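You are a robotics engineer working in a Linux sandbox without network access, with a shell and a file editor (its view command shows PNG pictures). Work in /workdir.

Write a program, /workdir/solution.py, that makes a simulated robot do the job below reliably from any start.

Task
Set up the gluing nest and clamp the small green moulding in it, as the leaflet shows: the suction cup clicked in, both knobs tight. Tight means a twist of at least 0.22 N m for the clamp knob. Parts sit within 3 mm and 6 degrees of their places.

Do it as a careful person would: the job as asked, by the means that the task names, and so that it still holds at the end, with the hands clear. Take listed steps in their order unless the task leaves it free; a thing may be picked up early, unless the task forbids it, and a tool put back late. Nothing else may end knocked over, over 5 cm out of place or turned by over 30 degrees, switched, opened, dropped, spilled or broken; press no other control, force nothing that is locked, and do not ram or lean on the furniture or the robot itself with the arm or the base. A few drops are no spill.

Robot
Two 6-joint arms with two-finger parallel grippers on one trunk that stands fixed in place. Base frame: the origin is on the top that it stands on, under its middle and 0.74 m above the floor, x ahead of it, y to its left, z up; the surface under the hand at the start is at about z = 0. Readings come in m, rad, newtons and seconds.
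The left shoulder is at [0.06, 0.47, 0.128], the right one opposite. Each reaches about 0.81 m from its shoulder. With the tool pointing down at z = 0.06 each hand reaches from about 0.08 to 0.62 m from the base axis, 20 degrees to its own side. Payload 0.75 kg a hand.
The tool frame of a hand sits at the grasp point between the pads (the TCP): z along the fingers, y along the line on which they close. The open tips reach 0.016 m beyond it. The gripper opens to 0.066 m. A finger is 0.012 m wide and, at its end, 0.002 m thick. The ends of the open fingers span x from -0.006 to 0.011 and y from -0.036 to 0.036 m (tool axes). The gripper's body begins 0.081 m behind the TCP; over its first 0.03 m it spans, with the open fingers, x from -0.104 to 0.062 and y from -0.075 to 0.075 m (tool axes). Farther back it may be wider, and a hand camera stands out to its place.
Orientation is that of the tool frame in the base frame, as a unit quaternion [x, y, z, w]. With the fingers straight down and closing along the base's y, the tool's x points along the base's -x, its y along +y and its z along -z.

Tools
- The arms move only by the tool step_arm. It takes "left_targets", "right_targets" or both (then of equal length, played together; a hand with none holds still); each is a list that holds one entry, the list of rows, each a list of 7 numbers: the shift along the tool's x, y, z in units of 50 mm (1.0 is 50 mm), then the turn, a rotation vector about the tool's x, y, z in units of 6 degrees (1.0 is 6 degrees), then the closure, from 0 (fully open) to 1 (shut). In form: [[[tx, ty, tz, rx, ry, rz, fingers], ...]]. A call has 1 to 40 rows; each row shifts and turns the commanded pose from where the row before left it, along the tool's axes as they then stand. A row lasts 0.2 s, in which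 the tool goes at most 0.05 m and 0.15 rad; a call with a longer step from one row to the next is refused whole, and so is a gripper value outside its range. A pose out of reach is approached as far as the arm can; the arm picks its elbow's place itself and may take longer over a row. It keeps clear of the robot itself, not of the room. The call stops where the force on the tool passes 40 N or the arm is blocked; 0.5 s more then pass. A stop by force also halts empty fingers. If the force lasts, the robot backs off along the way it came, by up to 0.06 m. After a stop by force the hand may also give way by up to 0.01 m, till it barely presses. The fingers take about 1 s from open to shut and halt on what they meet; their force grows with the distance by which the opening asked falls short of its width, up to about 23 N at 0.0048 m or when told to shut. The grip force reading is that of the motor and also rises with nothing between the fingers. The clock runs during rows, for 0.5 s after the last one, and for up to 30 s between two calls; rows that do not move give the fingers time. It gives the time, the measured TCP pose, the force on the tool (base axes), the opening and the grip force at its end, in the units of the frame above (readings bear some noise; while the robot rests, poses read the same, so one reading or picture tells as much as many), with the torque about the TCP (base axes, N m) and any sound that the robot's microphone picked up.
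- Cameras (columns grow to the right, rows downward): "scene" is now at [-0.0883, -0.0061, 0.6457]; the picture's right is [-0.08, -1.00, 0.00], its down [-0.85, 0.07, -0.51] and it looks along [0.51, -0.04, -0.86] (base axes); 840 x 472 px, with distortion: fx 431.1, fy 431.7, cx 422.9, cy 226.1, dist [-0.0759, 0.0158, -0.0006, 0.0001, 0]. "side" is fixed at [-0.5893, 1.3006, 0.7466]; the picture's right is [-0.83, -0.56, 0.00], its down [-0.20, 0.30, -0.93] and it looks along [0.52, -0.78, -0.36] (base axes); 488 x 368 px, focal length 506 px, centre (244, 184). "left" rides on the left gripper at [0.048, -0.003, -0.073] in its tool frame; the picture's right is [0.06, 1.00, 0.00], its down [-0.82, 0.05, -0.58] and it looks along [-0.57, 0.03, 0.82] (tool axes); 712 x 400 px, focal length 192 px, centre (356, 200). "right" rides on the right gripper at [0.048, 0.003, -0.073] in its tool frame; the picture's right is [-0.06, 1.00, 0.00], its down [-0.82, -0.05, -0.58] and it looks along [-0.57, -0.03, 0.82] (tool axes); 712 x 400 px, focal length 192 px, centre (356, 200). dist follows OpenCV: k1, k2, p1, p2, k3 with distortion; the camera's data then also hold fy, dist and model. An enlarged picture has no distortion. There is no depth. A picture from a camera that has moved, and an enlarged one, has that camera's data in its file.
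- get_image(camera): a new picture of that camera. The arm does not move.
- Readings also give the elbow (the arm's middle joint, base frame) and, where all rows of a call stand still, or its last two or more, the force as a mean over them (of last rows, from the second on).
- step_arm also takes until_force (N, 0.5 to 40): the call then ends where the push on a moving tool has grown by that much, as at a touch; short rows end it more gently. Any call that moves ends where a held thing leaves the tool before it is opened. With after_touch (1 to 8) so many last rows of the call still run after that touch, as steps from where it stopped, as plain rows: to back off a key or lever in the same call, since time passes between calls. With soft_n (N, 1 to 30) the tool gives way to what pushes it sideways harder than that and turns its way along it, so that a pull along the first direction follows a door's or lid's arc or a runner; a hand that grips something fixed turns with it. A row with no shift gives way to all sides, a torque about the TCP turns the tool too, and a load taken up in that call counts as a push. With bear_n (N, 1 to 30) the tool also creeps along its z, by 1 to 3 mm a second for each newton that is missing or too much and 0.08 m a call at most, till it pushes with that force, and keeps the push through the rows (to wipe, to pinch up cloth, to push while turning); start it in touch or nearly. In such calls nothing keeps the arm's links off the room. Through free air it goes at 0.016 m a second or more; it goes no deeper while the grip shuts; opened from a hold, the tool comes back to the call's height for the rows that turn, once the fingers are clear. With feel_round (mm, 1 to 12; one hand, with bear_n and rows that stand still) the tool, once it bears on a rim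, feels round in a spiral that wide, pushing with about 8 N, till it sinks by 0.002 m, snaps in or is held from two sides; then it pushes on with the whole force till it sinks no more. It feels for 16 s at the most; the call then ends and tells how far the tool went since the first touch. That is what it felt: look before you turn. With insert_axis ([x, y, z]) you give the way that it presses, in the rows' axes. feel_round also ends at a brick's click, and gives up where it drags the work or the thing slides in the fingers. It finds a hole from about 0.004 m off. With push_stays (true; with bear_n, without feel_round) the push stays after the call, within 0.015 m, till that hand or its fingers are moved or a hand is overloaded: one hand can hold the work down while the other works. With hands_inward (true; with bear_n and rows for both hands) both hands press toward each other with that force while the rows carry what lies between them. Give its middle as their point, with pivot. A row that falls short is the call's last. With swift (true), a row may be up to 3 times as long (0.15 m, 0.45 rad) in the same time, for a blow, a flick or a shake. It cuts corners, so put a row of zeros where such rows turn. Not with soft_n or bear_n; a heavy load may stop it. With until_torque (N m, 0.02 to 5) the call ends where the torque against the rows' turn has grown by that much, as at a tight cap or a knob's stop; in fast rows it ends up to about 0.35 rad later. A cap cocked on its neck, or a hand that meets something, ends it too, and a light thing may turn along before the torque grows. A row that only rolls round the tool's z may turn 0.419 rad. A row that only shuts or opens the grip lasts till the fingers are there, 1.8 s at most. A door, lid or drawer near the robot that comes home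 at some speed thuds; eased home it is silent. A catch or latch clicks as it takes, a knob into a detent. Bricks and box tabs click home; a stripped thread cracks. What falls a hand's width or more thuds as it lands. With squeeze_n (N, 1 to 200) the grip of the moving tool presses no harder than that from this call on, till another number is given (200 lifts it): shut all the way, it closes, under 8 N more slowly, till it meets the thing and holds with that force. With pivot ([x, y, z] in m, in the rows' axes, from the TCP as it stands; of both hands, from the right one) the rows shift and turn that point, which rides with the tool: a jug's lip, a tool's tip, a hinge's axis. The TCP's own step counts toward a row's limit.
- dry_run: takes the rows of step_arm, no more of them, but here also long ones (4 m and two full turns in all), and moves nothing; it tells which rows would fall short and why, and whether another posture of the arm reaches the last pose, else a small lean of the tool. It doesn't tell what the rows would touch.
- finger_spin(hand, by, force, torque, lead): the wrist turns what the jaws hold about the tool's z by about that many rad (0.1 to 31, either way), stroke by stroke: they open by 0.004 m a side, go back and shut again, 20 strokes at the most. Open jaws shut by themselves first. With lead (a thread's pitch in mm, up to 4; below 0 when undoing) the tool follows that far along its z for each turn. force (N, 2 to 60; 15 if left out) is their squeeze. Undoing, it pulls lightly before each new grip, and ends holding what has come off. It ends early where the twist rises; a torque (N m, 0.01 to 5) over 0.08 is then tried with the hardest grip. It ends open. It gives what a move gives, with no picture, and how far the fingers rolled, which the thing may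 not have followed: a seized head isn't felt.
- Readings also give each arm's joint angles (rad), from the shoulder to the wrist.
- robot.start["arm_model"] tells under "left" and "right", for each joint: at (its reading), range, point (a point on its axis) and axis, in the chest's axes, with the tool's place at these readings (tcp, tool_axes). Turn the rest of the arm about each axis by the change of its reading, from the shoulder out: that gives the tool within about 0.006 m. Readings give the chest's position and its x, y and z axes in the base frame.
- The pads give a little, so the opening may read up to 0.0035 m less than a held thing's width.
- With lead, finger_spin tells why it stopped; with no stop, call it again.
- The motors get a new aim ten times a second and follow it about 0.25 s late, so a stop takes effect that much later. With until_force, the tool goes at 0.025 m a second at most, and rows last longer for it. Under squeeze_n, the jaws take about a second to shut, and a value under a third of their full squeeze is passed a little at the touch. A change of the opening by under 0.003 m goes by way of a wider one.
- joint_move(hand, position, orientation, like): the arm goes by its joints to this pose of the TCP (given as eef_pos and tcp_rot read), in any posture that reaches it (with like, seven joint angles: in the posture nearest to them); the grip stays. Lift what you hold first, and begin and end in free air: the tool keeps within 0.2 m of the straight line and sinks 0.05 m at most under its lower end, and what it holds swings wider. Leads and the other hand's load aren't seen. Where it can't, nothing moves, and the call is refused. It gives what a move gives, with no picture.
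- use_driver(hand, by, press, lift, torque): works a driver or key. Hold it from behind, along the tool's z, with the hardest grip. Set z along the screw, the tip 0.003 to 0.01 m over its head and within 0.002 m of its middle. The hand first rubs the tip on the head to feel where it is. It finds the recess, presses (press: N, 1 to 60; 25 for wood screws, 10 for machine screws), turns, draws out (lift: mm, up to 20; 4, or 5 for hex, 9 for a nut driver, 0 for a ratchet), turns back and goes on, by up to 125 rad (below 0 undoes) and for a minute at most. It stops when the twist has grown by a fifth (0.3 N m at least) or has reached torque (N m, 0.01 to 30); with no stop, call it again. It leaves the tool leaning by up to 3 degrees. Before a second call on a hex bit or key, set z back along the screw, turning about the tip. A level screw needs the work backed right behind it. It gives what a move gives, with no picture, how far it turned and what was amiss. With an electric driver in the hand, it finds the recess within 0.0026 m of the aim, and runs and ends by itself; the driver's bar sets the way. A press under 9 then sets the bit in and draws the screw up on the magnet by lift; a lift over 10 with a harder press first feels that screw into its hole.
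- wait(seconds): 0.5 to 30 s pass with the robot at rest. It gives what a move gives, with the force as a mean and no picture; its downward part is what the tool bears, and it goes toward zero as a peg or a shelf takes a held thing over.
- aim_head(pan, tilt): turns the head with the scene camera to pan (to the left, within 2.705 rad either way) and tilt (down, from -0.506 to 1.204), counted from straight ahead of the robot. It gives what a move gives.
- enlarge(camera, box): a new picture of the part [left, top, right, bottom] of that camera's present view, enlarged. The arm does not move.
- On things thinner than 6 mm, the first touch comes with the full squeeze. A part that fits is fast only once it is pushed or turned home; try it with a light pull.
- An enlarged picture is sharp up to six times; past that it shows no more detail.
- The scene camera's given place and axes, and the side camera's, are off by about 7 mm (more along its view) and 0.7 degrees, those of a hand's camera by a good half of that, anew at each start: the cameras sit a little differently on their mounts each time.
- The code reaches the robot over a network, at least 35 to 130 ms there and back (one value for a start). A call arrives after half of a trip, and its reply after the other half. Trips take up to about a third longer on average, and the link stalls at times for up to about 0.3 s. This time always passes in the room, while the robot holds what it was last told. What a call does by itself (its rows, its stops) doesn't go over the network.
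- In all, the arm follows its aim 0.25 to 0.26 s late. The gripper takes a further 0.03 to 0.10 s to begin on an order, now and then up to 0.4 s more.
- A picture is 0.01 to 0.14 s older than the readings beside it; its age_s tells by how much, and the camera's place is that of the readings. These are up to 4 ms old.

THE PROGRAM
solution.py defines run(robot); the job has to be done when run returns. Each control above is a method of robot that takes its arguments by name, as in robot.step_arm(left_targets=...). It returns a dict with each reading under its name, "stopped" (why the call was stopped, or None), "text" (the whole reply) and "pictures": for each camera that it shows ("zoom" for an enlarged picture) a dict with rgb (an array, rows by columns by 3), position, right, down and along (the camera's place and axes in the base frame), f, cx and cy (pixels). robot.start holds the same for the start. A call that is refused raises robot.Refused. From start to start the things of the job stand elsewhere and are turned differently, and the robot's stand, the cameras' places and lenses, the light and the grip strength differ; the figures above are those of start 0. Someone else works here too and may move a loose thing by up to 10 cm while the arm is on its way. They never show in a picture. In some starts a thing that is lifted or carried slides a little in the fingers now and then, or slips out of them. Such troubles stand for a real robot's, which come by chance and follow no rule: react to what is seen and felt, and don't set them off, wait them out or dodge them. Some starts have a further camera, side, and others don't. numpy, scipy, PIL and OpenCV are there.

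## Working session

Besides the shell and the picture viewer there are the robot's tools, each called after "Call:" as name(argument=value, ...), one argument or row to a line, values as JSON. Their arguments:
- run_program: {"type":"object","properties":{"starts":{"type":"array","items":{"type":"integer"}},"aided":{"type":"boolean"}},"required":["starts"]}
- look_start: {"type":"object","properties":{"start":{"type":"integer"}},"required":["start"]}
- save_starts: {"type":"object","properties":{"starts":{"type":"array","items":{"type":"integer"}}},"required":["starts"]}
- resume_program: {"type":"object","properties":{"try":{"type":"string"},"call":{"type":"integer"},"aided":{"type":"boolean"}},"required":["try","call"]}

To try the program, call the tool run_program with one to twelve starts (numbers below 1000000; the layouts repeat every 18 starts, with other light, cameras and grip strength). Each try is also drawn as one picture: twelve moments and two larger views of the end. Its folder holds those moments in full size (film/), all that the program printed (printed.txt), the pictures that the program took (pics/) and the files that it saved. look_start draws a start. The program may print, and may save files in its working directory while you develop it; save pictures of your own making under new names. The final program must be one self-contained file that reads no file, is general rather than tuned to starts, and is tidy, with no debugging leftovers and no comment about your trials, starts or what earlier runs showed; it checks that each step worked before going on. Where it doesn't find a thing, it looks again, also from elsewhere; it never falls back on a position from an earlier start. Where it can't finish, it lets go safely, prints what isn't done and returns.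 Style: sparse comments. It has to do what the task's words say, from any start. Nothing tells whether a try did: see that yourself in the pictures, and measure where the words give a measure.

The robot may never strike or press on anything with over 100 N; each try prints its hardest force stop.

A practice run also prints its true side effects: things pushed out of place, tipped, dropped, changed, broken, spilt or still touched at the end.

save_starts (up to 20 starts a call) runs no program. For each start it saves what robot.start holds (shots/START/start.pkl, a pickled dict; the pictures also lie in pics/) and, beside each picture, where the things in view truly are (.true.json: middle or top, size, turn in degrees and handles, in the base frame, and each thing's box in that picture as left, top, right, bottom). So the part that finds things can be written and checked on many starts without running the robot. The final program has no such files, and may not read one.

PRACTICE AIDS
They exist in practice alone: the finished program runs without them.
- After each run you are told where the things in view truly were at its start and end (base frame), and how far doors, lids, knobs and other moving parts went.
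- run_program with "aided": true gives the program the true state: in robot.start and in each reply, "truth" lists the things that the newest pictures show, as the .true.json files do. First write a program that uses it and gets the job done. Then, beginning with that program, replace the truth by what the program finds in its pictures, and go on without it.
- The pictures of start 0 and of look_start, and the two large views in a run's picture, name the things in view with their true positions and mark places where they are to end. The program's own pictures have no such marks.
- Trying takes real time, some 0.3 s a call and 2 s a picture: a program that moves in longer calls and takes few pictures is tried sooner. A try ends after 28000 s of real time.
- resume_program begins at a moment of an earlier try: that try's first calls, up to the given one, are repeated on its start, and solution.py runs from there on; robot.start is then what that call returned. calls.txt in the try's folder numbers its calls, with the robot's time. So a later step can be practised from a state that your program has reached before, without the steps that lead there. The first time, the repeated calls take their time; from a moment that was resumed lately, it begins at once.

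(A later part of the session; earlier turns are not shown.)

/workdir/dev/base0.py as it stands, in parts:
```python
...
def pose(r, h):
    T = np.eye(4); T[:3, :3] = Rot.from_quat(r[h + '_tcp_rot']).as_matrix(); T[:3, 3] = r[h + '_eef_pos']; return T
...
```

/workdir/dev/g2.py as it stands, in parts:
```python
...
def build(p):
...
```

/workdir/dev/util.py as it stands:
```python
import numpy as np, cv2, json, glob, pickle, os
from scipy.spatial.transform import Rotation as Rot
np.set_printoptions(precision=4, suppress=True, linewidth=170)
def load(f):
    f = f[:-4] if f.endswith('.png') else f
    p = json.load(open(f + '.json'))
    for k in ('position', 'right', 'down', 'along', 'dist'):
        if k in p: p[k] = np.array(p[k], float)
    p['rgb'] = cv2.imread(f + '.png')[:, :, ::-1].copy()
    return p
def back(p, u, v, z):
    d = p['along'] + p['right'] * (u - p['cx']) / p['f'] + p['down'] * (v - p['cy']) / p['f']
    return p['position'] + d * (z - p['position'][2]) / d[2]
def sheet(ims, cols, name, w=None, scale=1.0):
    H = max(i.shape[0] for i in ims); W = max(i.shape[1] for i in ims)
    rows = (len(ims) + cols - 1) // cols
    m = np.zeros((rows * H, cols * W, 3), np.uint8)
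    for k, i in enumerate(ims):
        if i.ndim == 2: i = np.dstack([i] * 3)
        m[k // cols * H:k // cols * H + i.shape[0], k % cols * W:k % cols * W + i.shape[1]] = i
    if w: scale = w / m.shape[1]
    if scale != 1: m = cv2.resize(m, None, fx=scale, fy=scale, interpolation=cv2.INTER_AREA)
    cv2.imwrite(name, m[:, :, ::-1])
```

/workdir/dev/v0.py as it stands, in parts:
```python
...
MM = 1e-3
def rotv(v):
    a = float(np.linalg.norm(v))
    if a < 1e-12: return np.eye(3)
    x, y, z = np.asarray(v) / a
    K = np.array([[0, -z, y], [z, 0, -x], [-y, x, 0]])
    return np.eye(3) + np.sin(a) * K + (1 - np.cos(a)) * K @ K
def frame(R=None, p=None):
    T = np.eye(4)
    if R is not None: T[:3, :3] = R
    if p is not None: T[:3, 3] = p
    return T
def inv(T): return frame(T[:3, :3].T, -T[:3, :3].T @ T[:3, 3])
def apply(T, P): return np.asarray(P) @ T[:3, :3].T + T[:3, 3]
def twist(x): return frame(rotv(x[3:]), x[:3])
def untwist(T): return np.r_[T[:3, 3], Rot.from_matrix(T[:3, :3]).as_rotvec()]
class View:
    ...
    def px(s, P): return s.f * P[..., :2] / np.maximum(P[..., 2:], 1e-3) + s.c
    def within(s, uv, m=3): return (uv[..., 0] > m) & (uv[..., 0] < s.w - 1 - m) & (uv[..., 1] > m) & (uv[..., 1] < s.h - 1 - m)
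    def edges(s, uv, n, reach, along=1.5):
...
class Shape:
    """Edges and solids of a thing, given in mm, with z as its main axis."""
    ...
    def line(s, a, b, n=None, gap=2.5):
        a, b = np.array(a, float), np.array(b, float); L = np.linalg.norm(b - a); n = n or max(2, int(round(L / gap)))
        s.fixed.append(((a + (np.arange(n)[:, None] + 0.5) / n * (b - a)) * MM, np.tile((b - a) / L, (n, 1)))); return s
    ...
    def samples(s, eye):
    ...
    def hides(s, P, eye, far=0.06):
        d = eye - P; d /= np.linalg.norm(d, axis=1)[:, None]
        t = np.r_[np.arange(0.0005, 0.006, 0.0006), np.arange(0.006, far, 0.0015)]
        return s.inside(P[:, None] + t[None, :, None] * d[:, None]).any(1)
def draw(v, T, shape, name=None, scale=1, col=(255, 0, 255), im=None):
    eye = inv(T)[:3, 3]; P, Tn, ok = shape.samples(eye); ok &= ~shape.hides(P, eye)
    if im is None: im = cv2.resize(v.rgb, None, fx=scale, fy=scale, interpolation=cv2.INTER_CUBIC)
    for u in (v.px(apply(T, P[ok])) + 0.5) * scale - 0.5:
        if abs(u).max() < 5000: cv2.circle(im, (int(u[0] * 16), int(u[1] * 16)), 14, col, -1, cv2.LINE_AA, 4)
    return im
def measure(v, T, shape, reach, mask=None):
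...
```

View /workdir/pics/a.png

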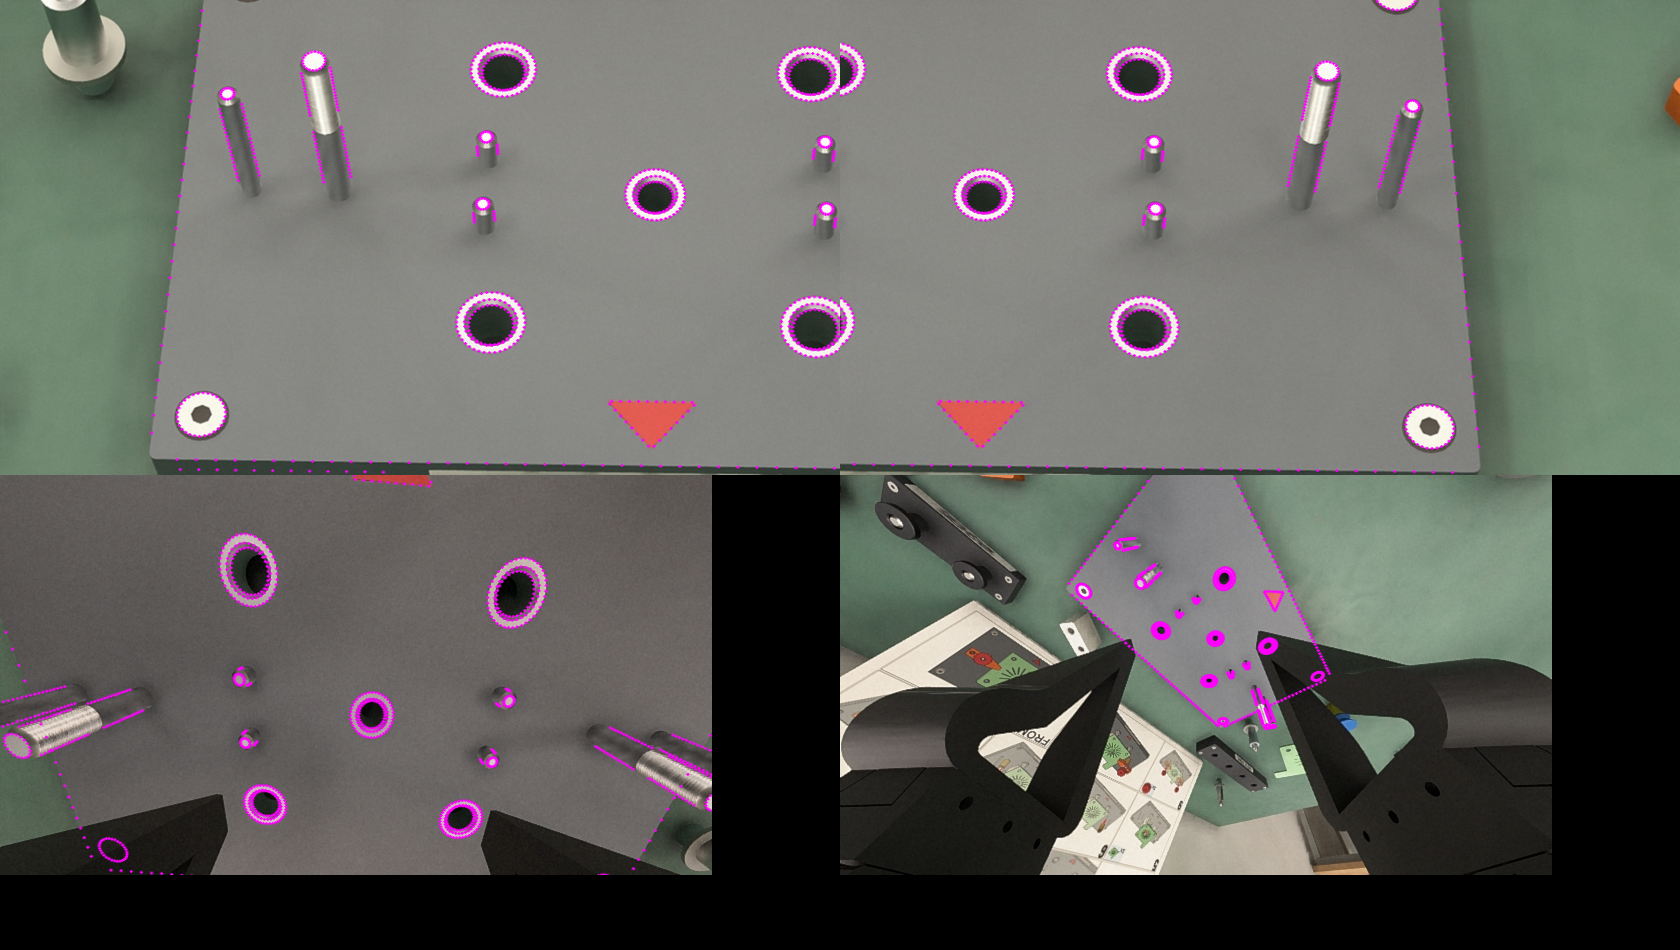

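View /workdir/pics/b.png

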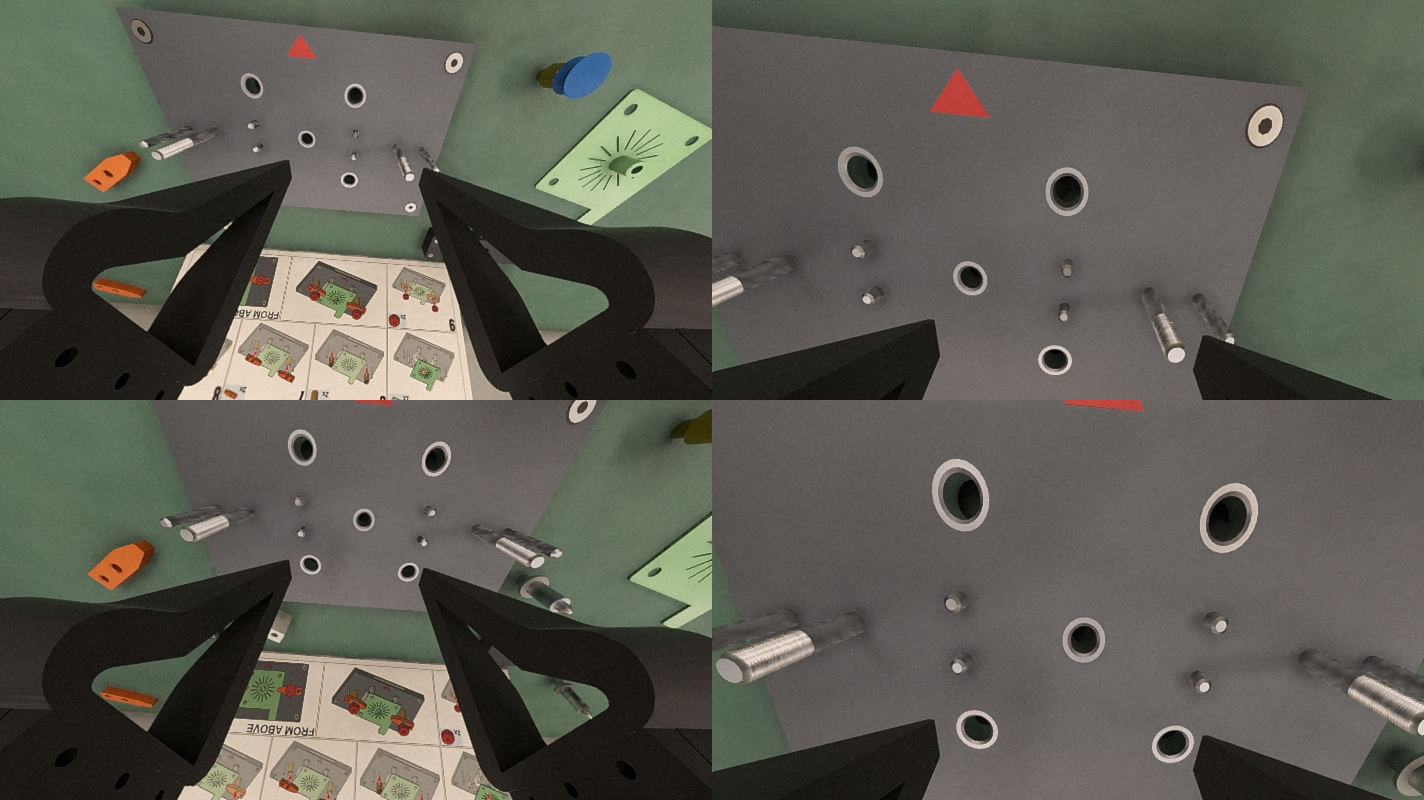

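```bash
cd /workdir; ls runs/005_start0 runs/005_start0/pics | grep -v json | tr '\n' ' '; echo; tail -32 runs/005_start0/calls.txt | tr '\n' ';'; du -sh runs/005_start0
```

```text
runs/005_start0: calls.txt film film.png log.pkl pics printed.txt solution.py  runs/005_start0/pics: 000_left.png 000_right.png 000_scene.png 000_side.png 005_scene.png 006_zoom.png 007_zoom.png 008_zoom.png 009_zoom.png 010_zoom.png 011_zoom.png 012_zoom.png 013_zoom.png 014_zoom.png 015_zoom.png 016_zoom.png 019_right.png 020_zoom.png 023_right.png 024_zoom.png 026_right.png 027_zoom.png 032_left.png 033_zoom.png 036_left.png 037_zoom.png 039_left.png 040_zoom.png 045_left.png 046_zoom.png 049_left.png 050_zoom.png 052_left.png 053_zoom.png 058_left.png 059_zoom.png 062_left.png 063_zoom.png 065_left.png 066_zoom.png 071_right.png 072_zoom.png 075_right.png 076_zoom.png 078_right.png 079_zoom.png 084_right.png 085_zoom.png 088_right.png 089_zoom.png 091_right.png 092_zoom.png 097_right.png 098_zoom.png 101_right.png 102_zoom.png 104_right.png 105_zoom.png 110_right.png 111_zoom.png 114_right.png 115_zoom.png 117_right.png 118_zoom.png 124_zoom.png 125_zoom.png 127_zoom.png 128_zoom.png 131_zoom.png 132_zoom.png 134_zoom.png 135_zoom.png 138_zoom.png 139_zoom.png 142_left.png 143_zoom.png 146_left.png 147_zoom.png 149_left.png 150_zoom.png 152_left.png 153_zoom.png 
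101 105.2 s get_image;102 105.3 s enlarge;103 109.6 s step_arm;104 111.8 s step_arm;105 116.0 s step_arm;106 116.0 s enlarge;107 116.1 s enlarge;108 120.4 s step_arm;109 120.5 s enlarge;110 120.5 s enlarge;111 123.1 s step_arm;112 123.1 s enlarge;113 123.2 s enlarge;114 125.3 s step_arm;115 125.4 s enlarge;116 125.5 s enlarge;117 129.8 s step_arm;118 129.8 s enlarge;119 129.9 s enlarge;120 133.9 s step_arm;121 135.8 s step_arm;122 135.8 s get_image;123 135.9 s enlarge;124 138.2 s step_arm;125 138.3 s get_image;126 138.3 s enlarge;127 140.5 s step_arm;128 140.5 s get_image;129 140.6 s enlarge;130 142.7 s step_arm;131 142.8 s get_image;132 142.8 s enlarge;39M	runs/005_start0
```

```bash
cd /workdir/dev; cat >> util.py <<'E'
def runlog(run):
    L = pickle.load(open(run + '/log.pkl', 'rb'))
    fs = sorted((f for f in glob.glob(run + '/pics/*.png') if not os.path.basename(f).startswith('000_')), key=lambda f: int(os.path.basename(f).split('_')[0]))
    pe = [e for e in L if e['name'] in ('get_image', 'enlarge')]
    if len(fs) != len(pe): print('count mismatch', len(fs), len(pe))
    for e, f in zip(pe, fs): e['file'] = f
    return L
E
cat > a4.py <<'E'
from util import *
L = runlog('../runs/005_start0')
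ims = []
for e in L:
    if e.get('what') == 'finger': ims.append(load(e['file'])['rgb']); print(e['n'], e['read']['left_width'], e['read']['left_eef_pos'], e['read']['left_tcp_rot'])
sheet([ims[i] for i in (0, 1, 2, 3, 6, 7)], 2, '../pics/a.png')
ims = []
for e in L:
    if e.get('what') == 'tips': ims.append(load(e['file'])['rgb']); print(e['n'], e['read']['left_width'], e['read']['left_gripper_force'])
sheet([ims[i] for i in (0, 1, 4, 5, 6, 7)], 2, '../pics/b.png')
E
python3 a4.py
```

```text
106 0.0661 [0.2023, 0.0981, 0.1691] [0.173, 0.734, -0.622, 0.21]
107 0.0661 [0.2023, 0.0981, 0.1691] [0.173, 0.734, -0.622, 0.21]
109 0.0661 [0.2002, 0.0991, 0.1659] [-0.393, 0.646, -0.586, -0.292]
110 0.0661 [0.2002, 0.0991, 0.1659] [-0.393, 0.646, -0.586, -0.292]
112 0.0194 [0.2009, 0.0989, 0.1653] [-0.398, 0.644, -0.585, -0.292]
113 0.0194 [0.2009, 0.0989, 0.1653] [-0.398, 0.644, -0.585, -0.292]
115 0.0 [0.2008, 0.0991, 0.165] [-0.398, 0.644, -0.585, -0.292]
116 0.0 [0.2008, 0.0991, 0.165] [-0.398, 0.644, -0.585, -0.292]
118 0.02 [0.1999, 0.0991, 0.1641] [0.171, 0.738, -0.62, 0.202]
119 0.02 [0.1999, 0.0991, 0.1641] [0.171, 0.738, -0.62, 0.202]
122 0.0661 0.0
123 0.0661 0.0
125 0.0331 0.1
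126 0.0331 0.1
128 0.0159 0.1
129 0.0159 0.1
131 0.0 18.2
132 0.0 18.2
```

View /workdir/pics/a.png

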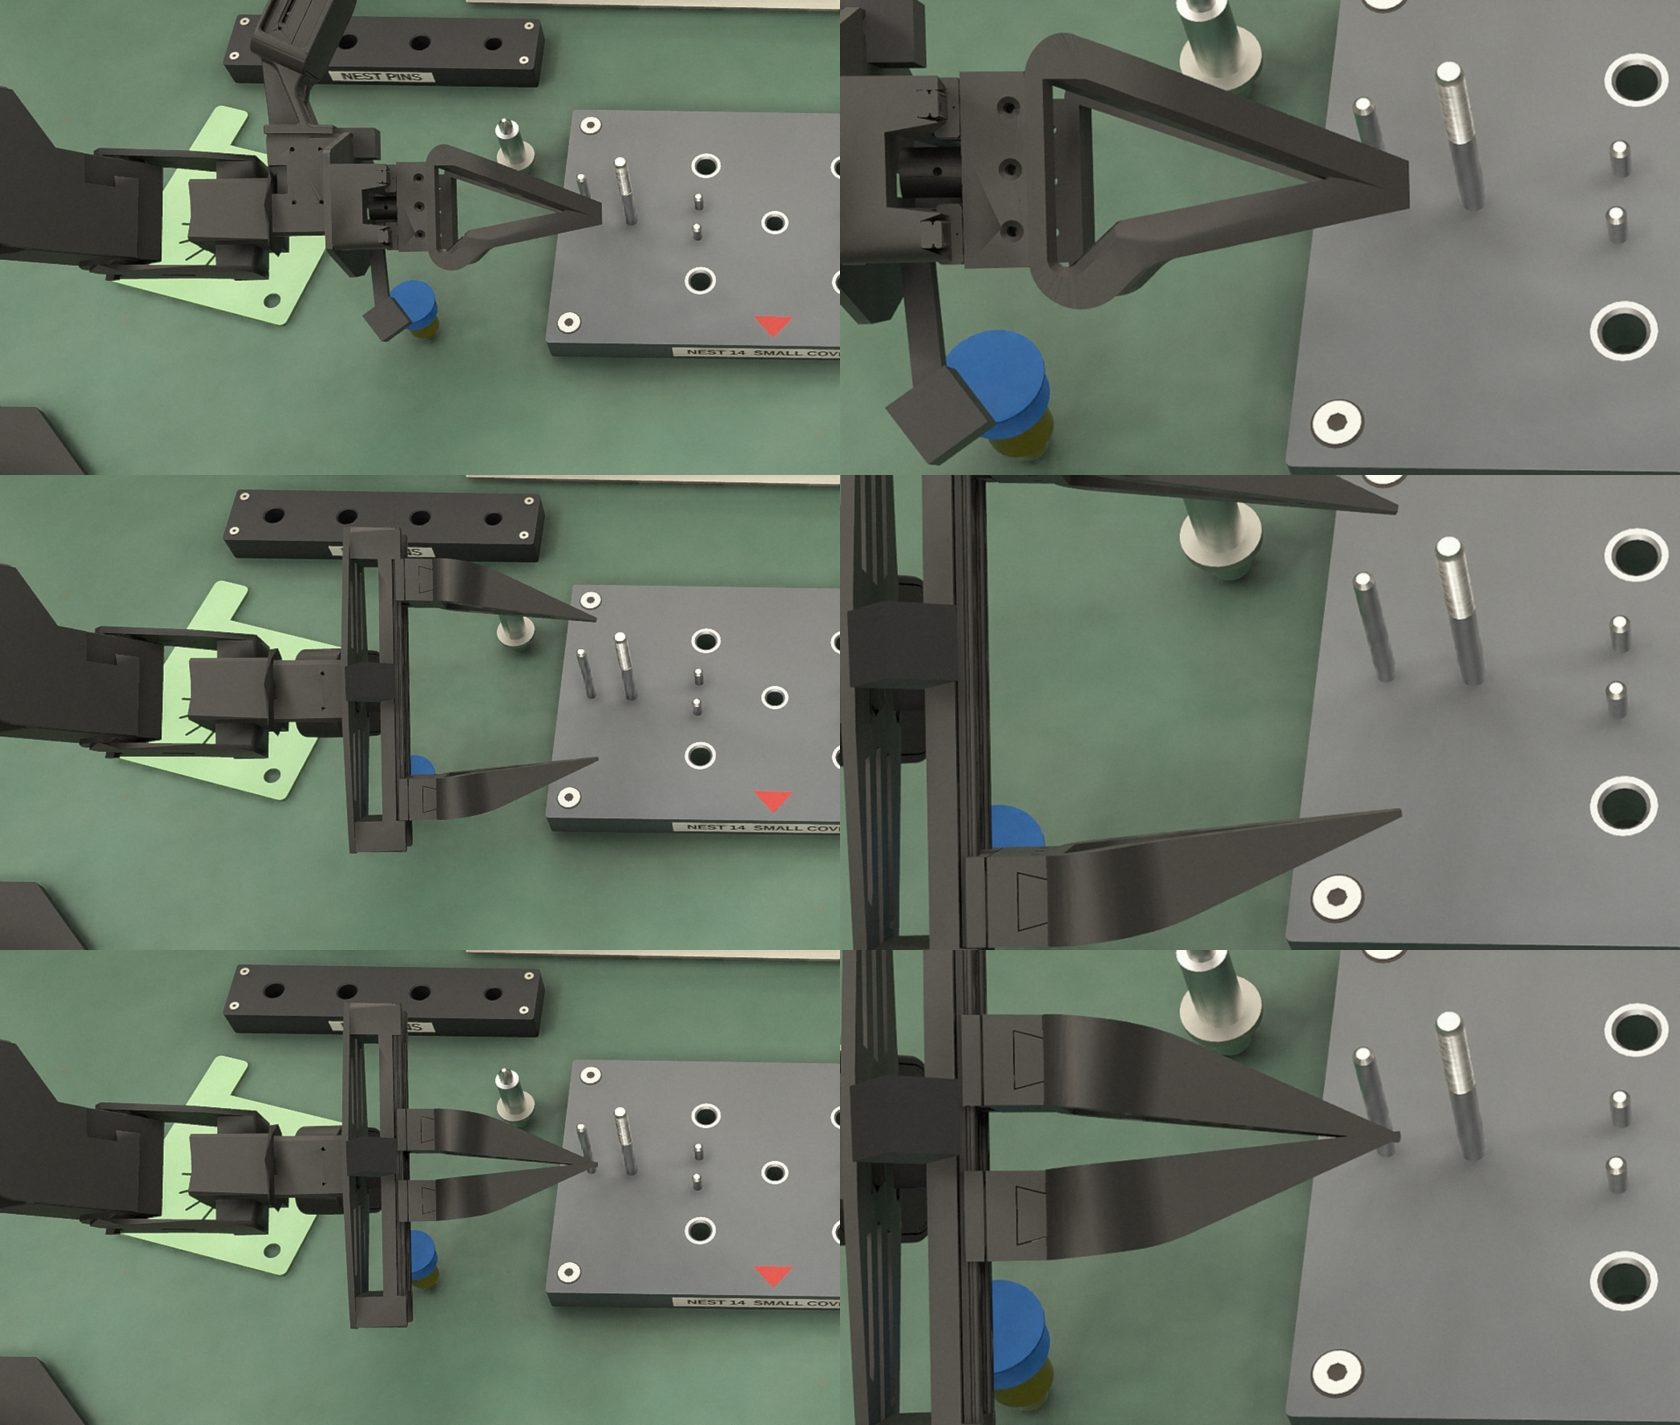

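View /workdir/pics/b.png

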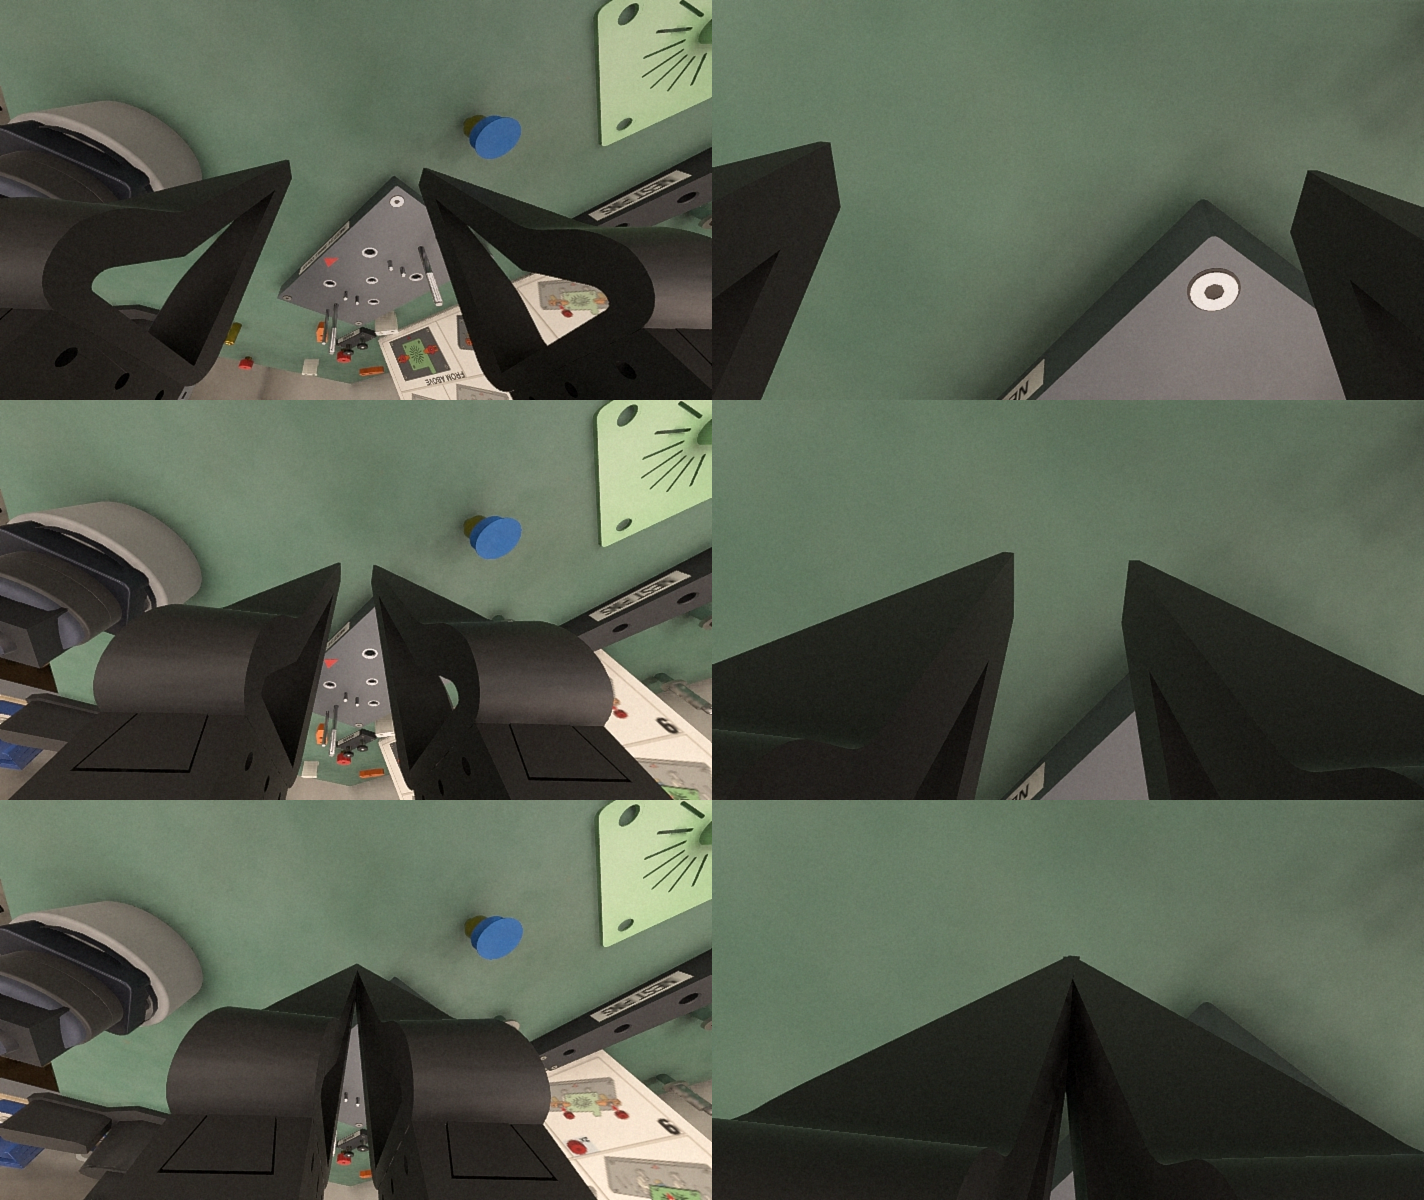

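```bash
cd /workdir/dev; cat >> v0.py <<'E'
def edge_levels(v):
    if not hasattr(v, 'levels'):
        gx, gy = (cv2.Sobel(v.img, cv2.CV_32F, a, 1 - a, scale=0.125) for a in (1, 0))
        a, b = (gx * gx - gy * gy).sum(2), 2 * (gx * gy).sum(2)
        a, b = cv2.GaussianBlur(a, (0, 0), 0.8), cv2.GaussianBlur(b, (0, 0), 0.8)
        m2 = np.hypot(a, b) + 1e-12; m = np.sqrt(m2); m = np.maximum(m - 2.0 * np.median(m), 0); e = m / (m + 0.02)
        E = [e * np.maximum((a * np.cos(k * np.pi / 4) + b * np.sin(k * np.pi / 4)) / m2, 0).astype(np.float32) ** 2 for k in range(8)]
        v.levels = []
        for l in range(6):
            S = np.array([cv2.GaussianBlur(x, (0, 0), 0.8) for x in E]); v.levels.append(S - 0.6 * S.mean(0))
            E = [cv2.dilate(x, np.ones((3, 3)))[::2, ::2] for x in E]
    return v.levels
def visible(v, T, shape, hide):
    eye = inv(T)[:3, 3]; P, Tn, ok = shape.samples(eye); Q = apply(T, P); uv = v.px(Q)
    ok &= (Q[:, 2] > 0.02) & v.within(uv); P, Tn, Q, uv = P[ok], Tn[ok], Q[ok], uv[ok]
    ok = ~shape.hides(P, eye)
    if hide is not None and len(Q): ok &= ~hide(Q)
    P, Tn, Q, uv = P[ok], Tn[ok], Q[ok], uv[ok]
    t = v.px(Q + 1e-4 * Tn @ T[:3, :3].T) - uv; t /= np.linalg.norm(t, axis=1)[:, None] + 1e-12
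    D = np.zeros((len(P), 2, 3)); D[:, 0, 0] = D[:, 1, 1] = 1; D[:, :, 2] = -Q[:, :2] / Q[:, 2:]
    D = (D * (v.f / Q[:, 2])[:, None, None]) @ T[:3, :3]
    return P, uv, t[:, ::-1] * [1, -1], np.concatenate([D, np.cross(P[:, None], D)], 2), Q[:, 2]
RNG = np.random.default_rng(0)
def search(v, shape, T, cov, hide=None, first=4000, keep=40):
    P, uv, n, J, z = visible(v, T, shape, hide)
    if len(P) < 12: return T, 0.0
    k = RNG.permutation(len(P))[:160]; P, n, J = P[k], n[k], J[k]
    b = np.round(np.arctan2(n[:, 1], n[:, 0]) / (np.pi / 8)).astype(int) % 8
    W = np.linalg.inv(cov); A = np.einsum('nia,nib->ab', J, J) / len(P)
    spread = lambda s: np.linalg.inv(W + A / s ** 2)
    top = next((l for l in range(1, 5) if np.linalg.det(cov @ np.linalg.inv(spread(2.0 ** l))) < (first / 4) ** 2), 5)
    X = RNG.standard_normal((first, 6)) @ np.linalg.cholesky(cov).T * 1.2; X[0] = 0
    P32 = P.astype(np.float32)
    for l in np.repeat(np.arange(top, -1, -1), 2):
        S = edge_levels(v)[l]
        R = (T[:3, :3] @ Rot.from_rotvec(X[:, 3:]).as_matrix()).astype(np.float32)
        Q = P32 @ R.transpose(0, 2, 1) + (X[:, :3] @ T[:3, :3].T + T[:3, 3]).astype(np.float32)[:, None]
        q = np.rint(v.px(Q) / 2.0 ** l).astype(int); u, w = np.clip(q[..., 0], 0, S.shape[2] - 1), np.clip(q[..., 1], 0, S.shape[1] - 1)
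        sc = (S[b, w, u] * ((u == q[..., 0]) & (w == q[..., 1]))).mean(1) - 0.002 * ((X @ W) * X).sum(1)
        X = X[np.argsort(-sc)[:keep]]; best = X[0], sc.max()
        X = np.vstack([X, np.repeat(X, 20, 0) + RNG.standard_normal((20 * len(X), 6)) @ np.linalg.cholesky(spread(0.55 * 2.0 ** l)).T])
    return T @ twist(best[0]), best[1]
class Fit:
    def __init__(s, T, cov, share, count): s.T, s.cov, s.share, s.count = T, cov, share, count
def refine(views, shape, T, cov, prior=None, hide=None, reaches=(1.2, 0.8, 0.6, 0.5, 0.5)):
    prior = T if prior is None else prior; W = np.linalg.inv(cov)
    for reach in reaches:
        H = W.copy(); g = -W @ untwist(inv(prior) @ T); good = total = 0
        for v in views:
            P, uv, n, J, z = visible(v, T, shape, hide)
            if len(P) < 4: continue
            per = v.f / z * MM; r = np.maximum(reach * per, 2.5 * reach)
            off, st = v.edges(uv, n, np.maximum(r, 1.3)); J = np.einsum('ni,nia->na', n, J)
            w = np.minimum(st / 0.05, 1) / (1 + (off / (0.4 * r)) ** 2) / (0.6 ** 2 + (0.15 * per) ** 2)
            H += J.T @ (J * w[:, None]); g += J.T @ (w * off)
            good += ((st > 0.018) & (np.abs(off) < np.maximum(0.8, 0.3 * per))).sum(); total += len(P)
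        T = T @ twist(np.linalg.solve(H, g))
    return Fit(T, np.linalg.inv(H), good / max(total, 1), good)
def spread(mm, deg): return np.diag(np.r_[np.broadcast_to(mm, 3) * MM, np.radians(np.broadcast_to(deg, 3))] ** 2)
def locate(views, shape, T, cov, hide=None):
    return refine(views, shape, search(views[0], shape, T, cov, hide)[0], cov, T, hide)
E
cat > g3.py <<'E'
from util import *; from v0 import *; from base0 import pose
def fingers(p, w):
    s = Shape()
    for sg in (1, -1):
        y = w / 2 + p['dy']; h = p['hx']
        s.line((-h + 1, sg * y, 16), (h - 1, sg * y, 16), 8)
        a = np.array([h, sg * (y + p['t']), 16]); d = np.array([p['a1'], sg * p['b1'], -1]) 
        s.line(a + d * 1, a + d * 30, 20)
        a = np.array([-h, sg * y, 16]); d = np.array([-p['a2'], sg * p['b2'], -1])
        s.line(a + d * 1, a + d * 45, 20)
    return s
par = dict(dy=-1.5, hx=5.5, t=2, a1=0.2, b1=0.43, a2=0.37, b2=0.135)
from scipy.optimize import least_squares
for run in ('005_start0', '005_start3'):
    L = [e for e in runlog('../runs/' + run) if e.get('what') == 'tips'][:6]
    V = [View(load(e['file'])) for e in L]; Ws = [e['read']['left_width'] * 1000 for e in L]
    T = T0 = inv(V[0].T) @ pose(L[0]['read'], 'left'); print(inv(T0)[:3].round(4))
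    T, sc = search(V[0], fingers(par, Ws[0]), T, spread(4, 0.3))
    keys = list(par); p = dict(par)
    for reach in (3, 2, 1.5, 1, 0.7, 0.5, 0.4):
        M = [measure(v, T, fingers(p, w), reach * MM) for v, w in zip(V, Ws)]
        def f(x):
            q = dict(zip(keys, x[6:])); TT = T0 @ twist(x[:6] * [MM, MM, MM, 1, 1, 1])
            r = [((v.px(apply(TT, fingers(q, w).samples(np.zeros(3))[0][m[0]])) - m[2]) * m[1]).sum(1) * m[3] for v, w, m in zip(V, Ws, M)]
            return np.r_[np.concatenate(r), x[3:6] * 100]
        x0 = np.r_[untwist(inv(T0) @ T) / [MM, MM, MM, 1, 1, 1], [p[k] for k in keys]]
        r = least_squares(f, x0, loss='soft_l1', f_scale=0.5); T = T0 @ twist(r.x[:6] * [MM, MM, MM, 1, 1, 1]); p = dict(zip(keys, r.x[6:]))
    print(r.x[:3], np.degrees(r.x[3:6]), {k: round(float(v), 3) for k, v in p.items()}, np.median(abs(r.fun)))
    sheet([draw(V[i], T, fingers(p, Ws[i])) for i in (1, 5)], 2, '../pics/a.png')
p0 = p
out = []
for s in range(18):
    d = pickle.load(open(f'../shots/{s}/start.pkl', 'rb'))
    for h in ('left', 'right'):
        v = View(d['pictures'][h]); T0 = inv(v.T) @ pose(d, h)
        F = locate([v], fingers(p0, d[h + '_width'] * 1000), T0, spread(4, 0.4))
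        x = untwist(inv(T0) @ F.T); out.append(np.r_[x[:3] * 1000, np.degrees(x[3:]), F.share])
out = np.array(out); print(out[:12].round(2)); print(np.median(out, 0), out.std(0))
E
time python3 g3.py
```

```text
[[ 0.0598 -0.8172 -0.5732  0.0478]
 [ 0.9982  0.0472  0.0369 -0.002 ]
 [-0.0031 -0.5744  0.8186 -0.0735]]
[ 3.256   1.1556 -2.0793] [-0.2146  0.038   0.1348] {'dy': -0.054, 'hx': 5.053, 't': 1.673, 'a1': 0.191, 'b1': 0.47, 'a2': 0.354, 'b2': 0.101} 0.16056175466023387
[[ 0.0627 -0.8169 -0.5733  0.0479]
 [ 0.998   0.0505  0.0372 -0.004 ]
 [-0.0014 -0.5745  0.8185 -0.073 ]]
[ 5.2034  2.6918 -8.3274] [-0.1429  0.0048 -0.2479] {'dy': 0.013, 'hx': 4.992, 't': 1.952, 'a1': 0.189, 'b1': 0.466, 'a2': 0.356, 'b2': 0.101} 0.2652023178053803
[[ 2.14  1.16 -1.81 -0.1  -0.18  0.05  1.  ]
 [ 2.1  -0.01  4.18 -0.    0.05 -0.21  1.  ]
 [ 4.13  4.09 -3.1  -0.08  0.02  0.03  0.97]
 [ 3.84 -2.32 -1.7   0.35 -0.09 -0.18  0.97]
 [-0.54  1.57  6.16  0.13  0.09 -0.16  1.  ]
 [ 0.09 -2.95  2.2   0.03 -0.14 -0.02  1.  ]
 [ 6.35  3.56 -9.4  -0.08 -0.08 -0.06  1.  ]
 [ 6.48  0.76 -3.87 -0.19  0.04  0.19  0.97]
 [ 6.32  0.43 -0.71 -0.1   0.22  0.26  0.99]
 [ 8.11 -2.9  -2.09 -0.47  0.23  0.53  0.98]
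 [ 6.27 -1.42 -0.24  0.02 -0.16 -0.27  0.97]
 [ 5.04 -1.   -1.12 -0.04 -0.11  0.06  0.99]]
[ 3.2056 -0.64    0.2304 -0.0519  0.0314  0.0996  1.    ] [2.8869 2.5387 3.9251 0.1877 0.1489 0.2602 0.0146]
real	0m4.236s
user	0m3.821s
sys	0m0.445s
```

```bash
cd /workdir/dev
cat > g4.py <<'E'
from util import *; from v0 import *
import g2
pp, fits = pickle.load(open('plate_fit.pkl', 'rb'))
PL = g2.build(pp)
def true_cam(run):
    L = runlog('../runs/' + run)
    e = [e for e in L if e['name'] == 'enlarge'][0]; v = View(load(e['file']))
    org = [0.3, 0, 0.012] if run.endswith('0') else [0.25, -0.05, 0.012]
    F = locate([v], PL, inv(v.T) @ frame(p=org), spread(10, 0.7))
    return L, F, frame(p=org) @ inv(F.T)
if __name__ == '__main__':
  for run in ('005_start0', '005_start3'):
    L, F, C = true_cam(run); print(run, F.share, F.count)
    for e in L:
        t = e.get('what')
        if not isinstance(t, dict) or e['kw']['camera'] != 'scene': continue
        if 'mould' in t['name'] or 'strap' in t['name']:
            v = View(load(e['file'])); hsv = cv2.cvtColor(v.rgb, cv2.COLOR_RGB2HSV).astype(int)
            if 'mould' in t['name']: m = (hsv[..., 2] > 0.8 * np.percentile(hsv[..., 2], 95)) & (hsv[..., 0] > 35) & (hsv[..., 0] < 65) & (hsv[..., 1] > 40); z = 0.003
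            else: m = (abs(hsv[..., 0] - 11) < 6) & (hsv[..., 1] > 120); m &= hsv[..., 2] > 0.85 * np.percentile(hsv[..., 2][m], 70); z = 0.012
            cs, hi = cv2.findContours(m.astype(np.uint8), cv2.RETR_CCOMP, cv2.CHAIN_APPROX_NONE)
            O = inv(frame(rotv([0, 0, np.radians(t['yaw'])]), [*t['centre'][:2], 0]))
            k = int(np.argmax([cv2.contourArea(c) for c in cs])); print(t['name'])
            for i, c in enumerate(cs):
                if (i == k or hi[0][i][3] == k) and len(c) > 30:
                    d = np.c_[(c[:, 0] - v.c) / v.f, np.ones(len(c))] @ C[:3, :3].T
                    X = apply(O, C[:3, 3] + d * ((z - C[2, 3]) / d[:, 2:]))[:, :2] * 1000
                    if i == k: print(cv2.approxPolyDP(X.astype(np.float32), 1.2, True)[:, 0].round(1).tolist())
                    else:
                        el = cv2.minAreaRect(X.astype(np.float32))
                        if min(el[1]) > 4 or i < k + 4: print('  hole', np.round(el[0], 1), np.round(el[1], 1))
E
python3 g4.py | tail -n +6
```

```text
005_start0 0.9013266998341625 1087
small green moulding
[[-56.900001525878906, 75.5], [-57.099998474121094, -56.400001525878906], [-55.79999923706055, -60.20000076293945], [10.800000190734863, -60.900001525878906], [60.29999923706055, -59.20000076293945], [59.5, 48.900001525878906], [55.900001525878906, 50.20000076293945], [-33.599998474121094, 49.29999923706055], [-35.29999923706055, 75.5999984741211], [-42.70000076293945, 77.0999984741211]]
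  hole [ 46.5 -46.8] [10.6 10.5]
  hole [-42.3 -47.5] [10.7 10.5]
  hole [  7.  -30.7] [ 2.6 22.3]
  hole [-10.4   2.3] [10.2 10.6]
  hole [ 3.  -3.8] [24.4 24.7]
  hole [45.9 36.3] [10.8 10.7]
clamp strap
[[38.599998474121094, 16.200000762939453], [35.20000076293945, 17.899999618530273], [-14.300000190734863, 17.700000762939453], [-36.0, 12.0], [-36.900001525878906, 2.9000000953674316], [-14.100000381469727, -3.799999952316284], [36.400001525878906, -3.5999999046325684], [38.70000076293945, -1.899999976158142]]
  hole [4.3 6.7] [ 9.9 10.3]
  hole [29.4  6.8] [7.8 9. ]
005_start3 0.9212271973466003 1111
small green moulding
[[-64.19999694824219, -69.5], [48.0, -69.30000305175781], [49.400001525878906, -63.20000076293945], [49.79999923706055, 10.199999809265137], [38.0, 40.29999923706055], [-44.0, 40.5], [-45.900001525878906, 67.4000015258789], [-67.0, 67.5999984741211], [-68.5, 59.29999923706055], [-69.0999984741211, -56.900001525878906]]
  hole [35.2 26.4] [10.5 10.5]
  hole [ 34.6 -56.4] [10.8 10.5]
  hole [ -5.6 -39.9] [ 4.6 22.4]
  hole [-13.2 -24. ] [10.3 10.4]
  hole [ -9.4 -20.6] [41.1 70.5]
  hole [-54.3 -55.9] [10.8 10.4]
```

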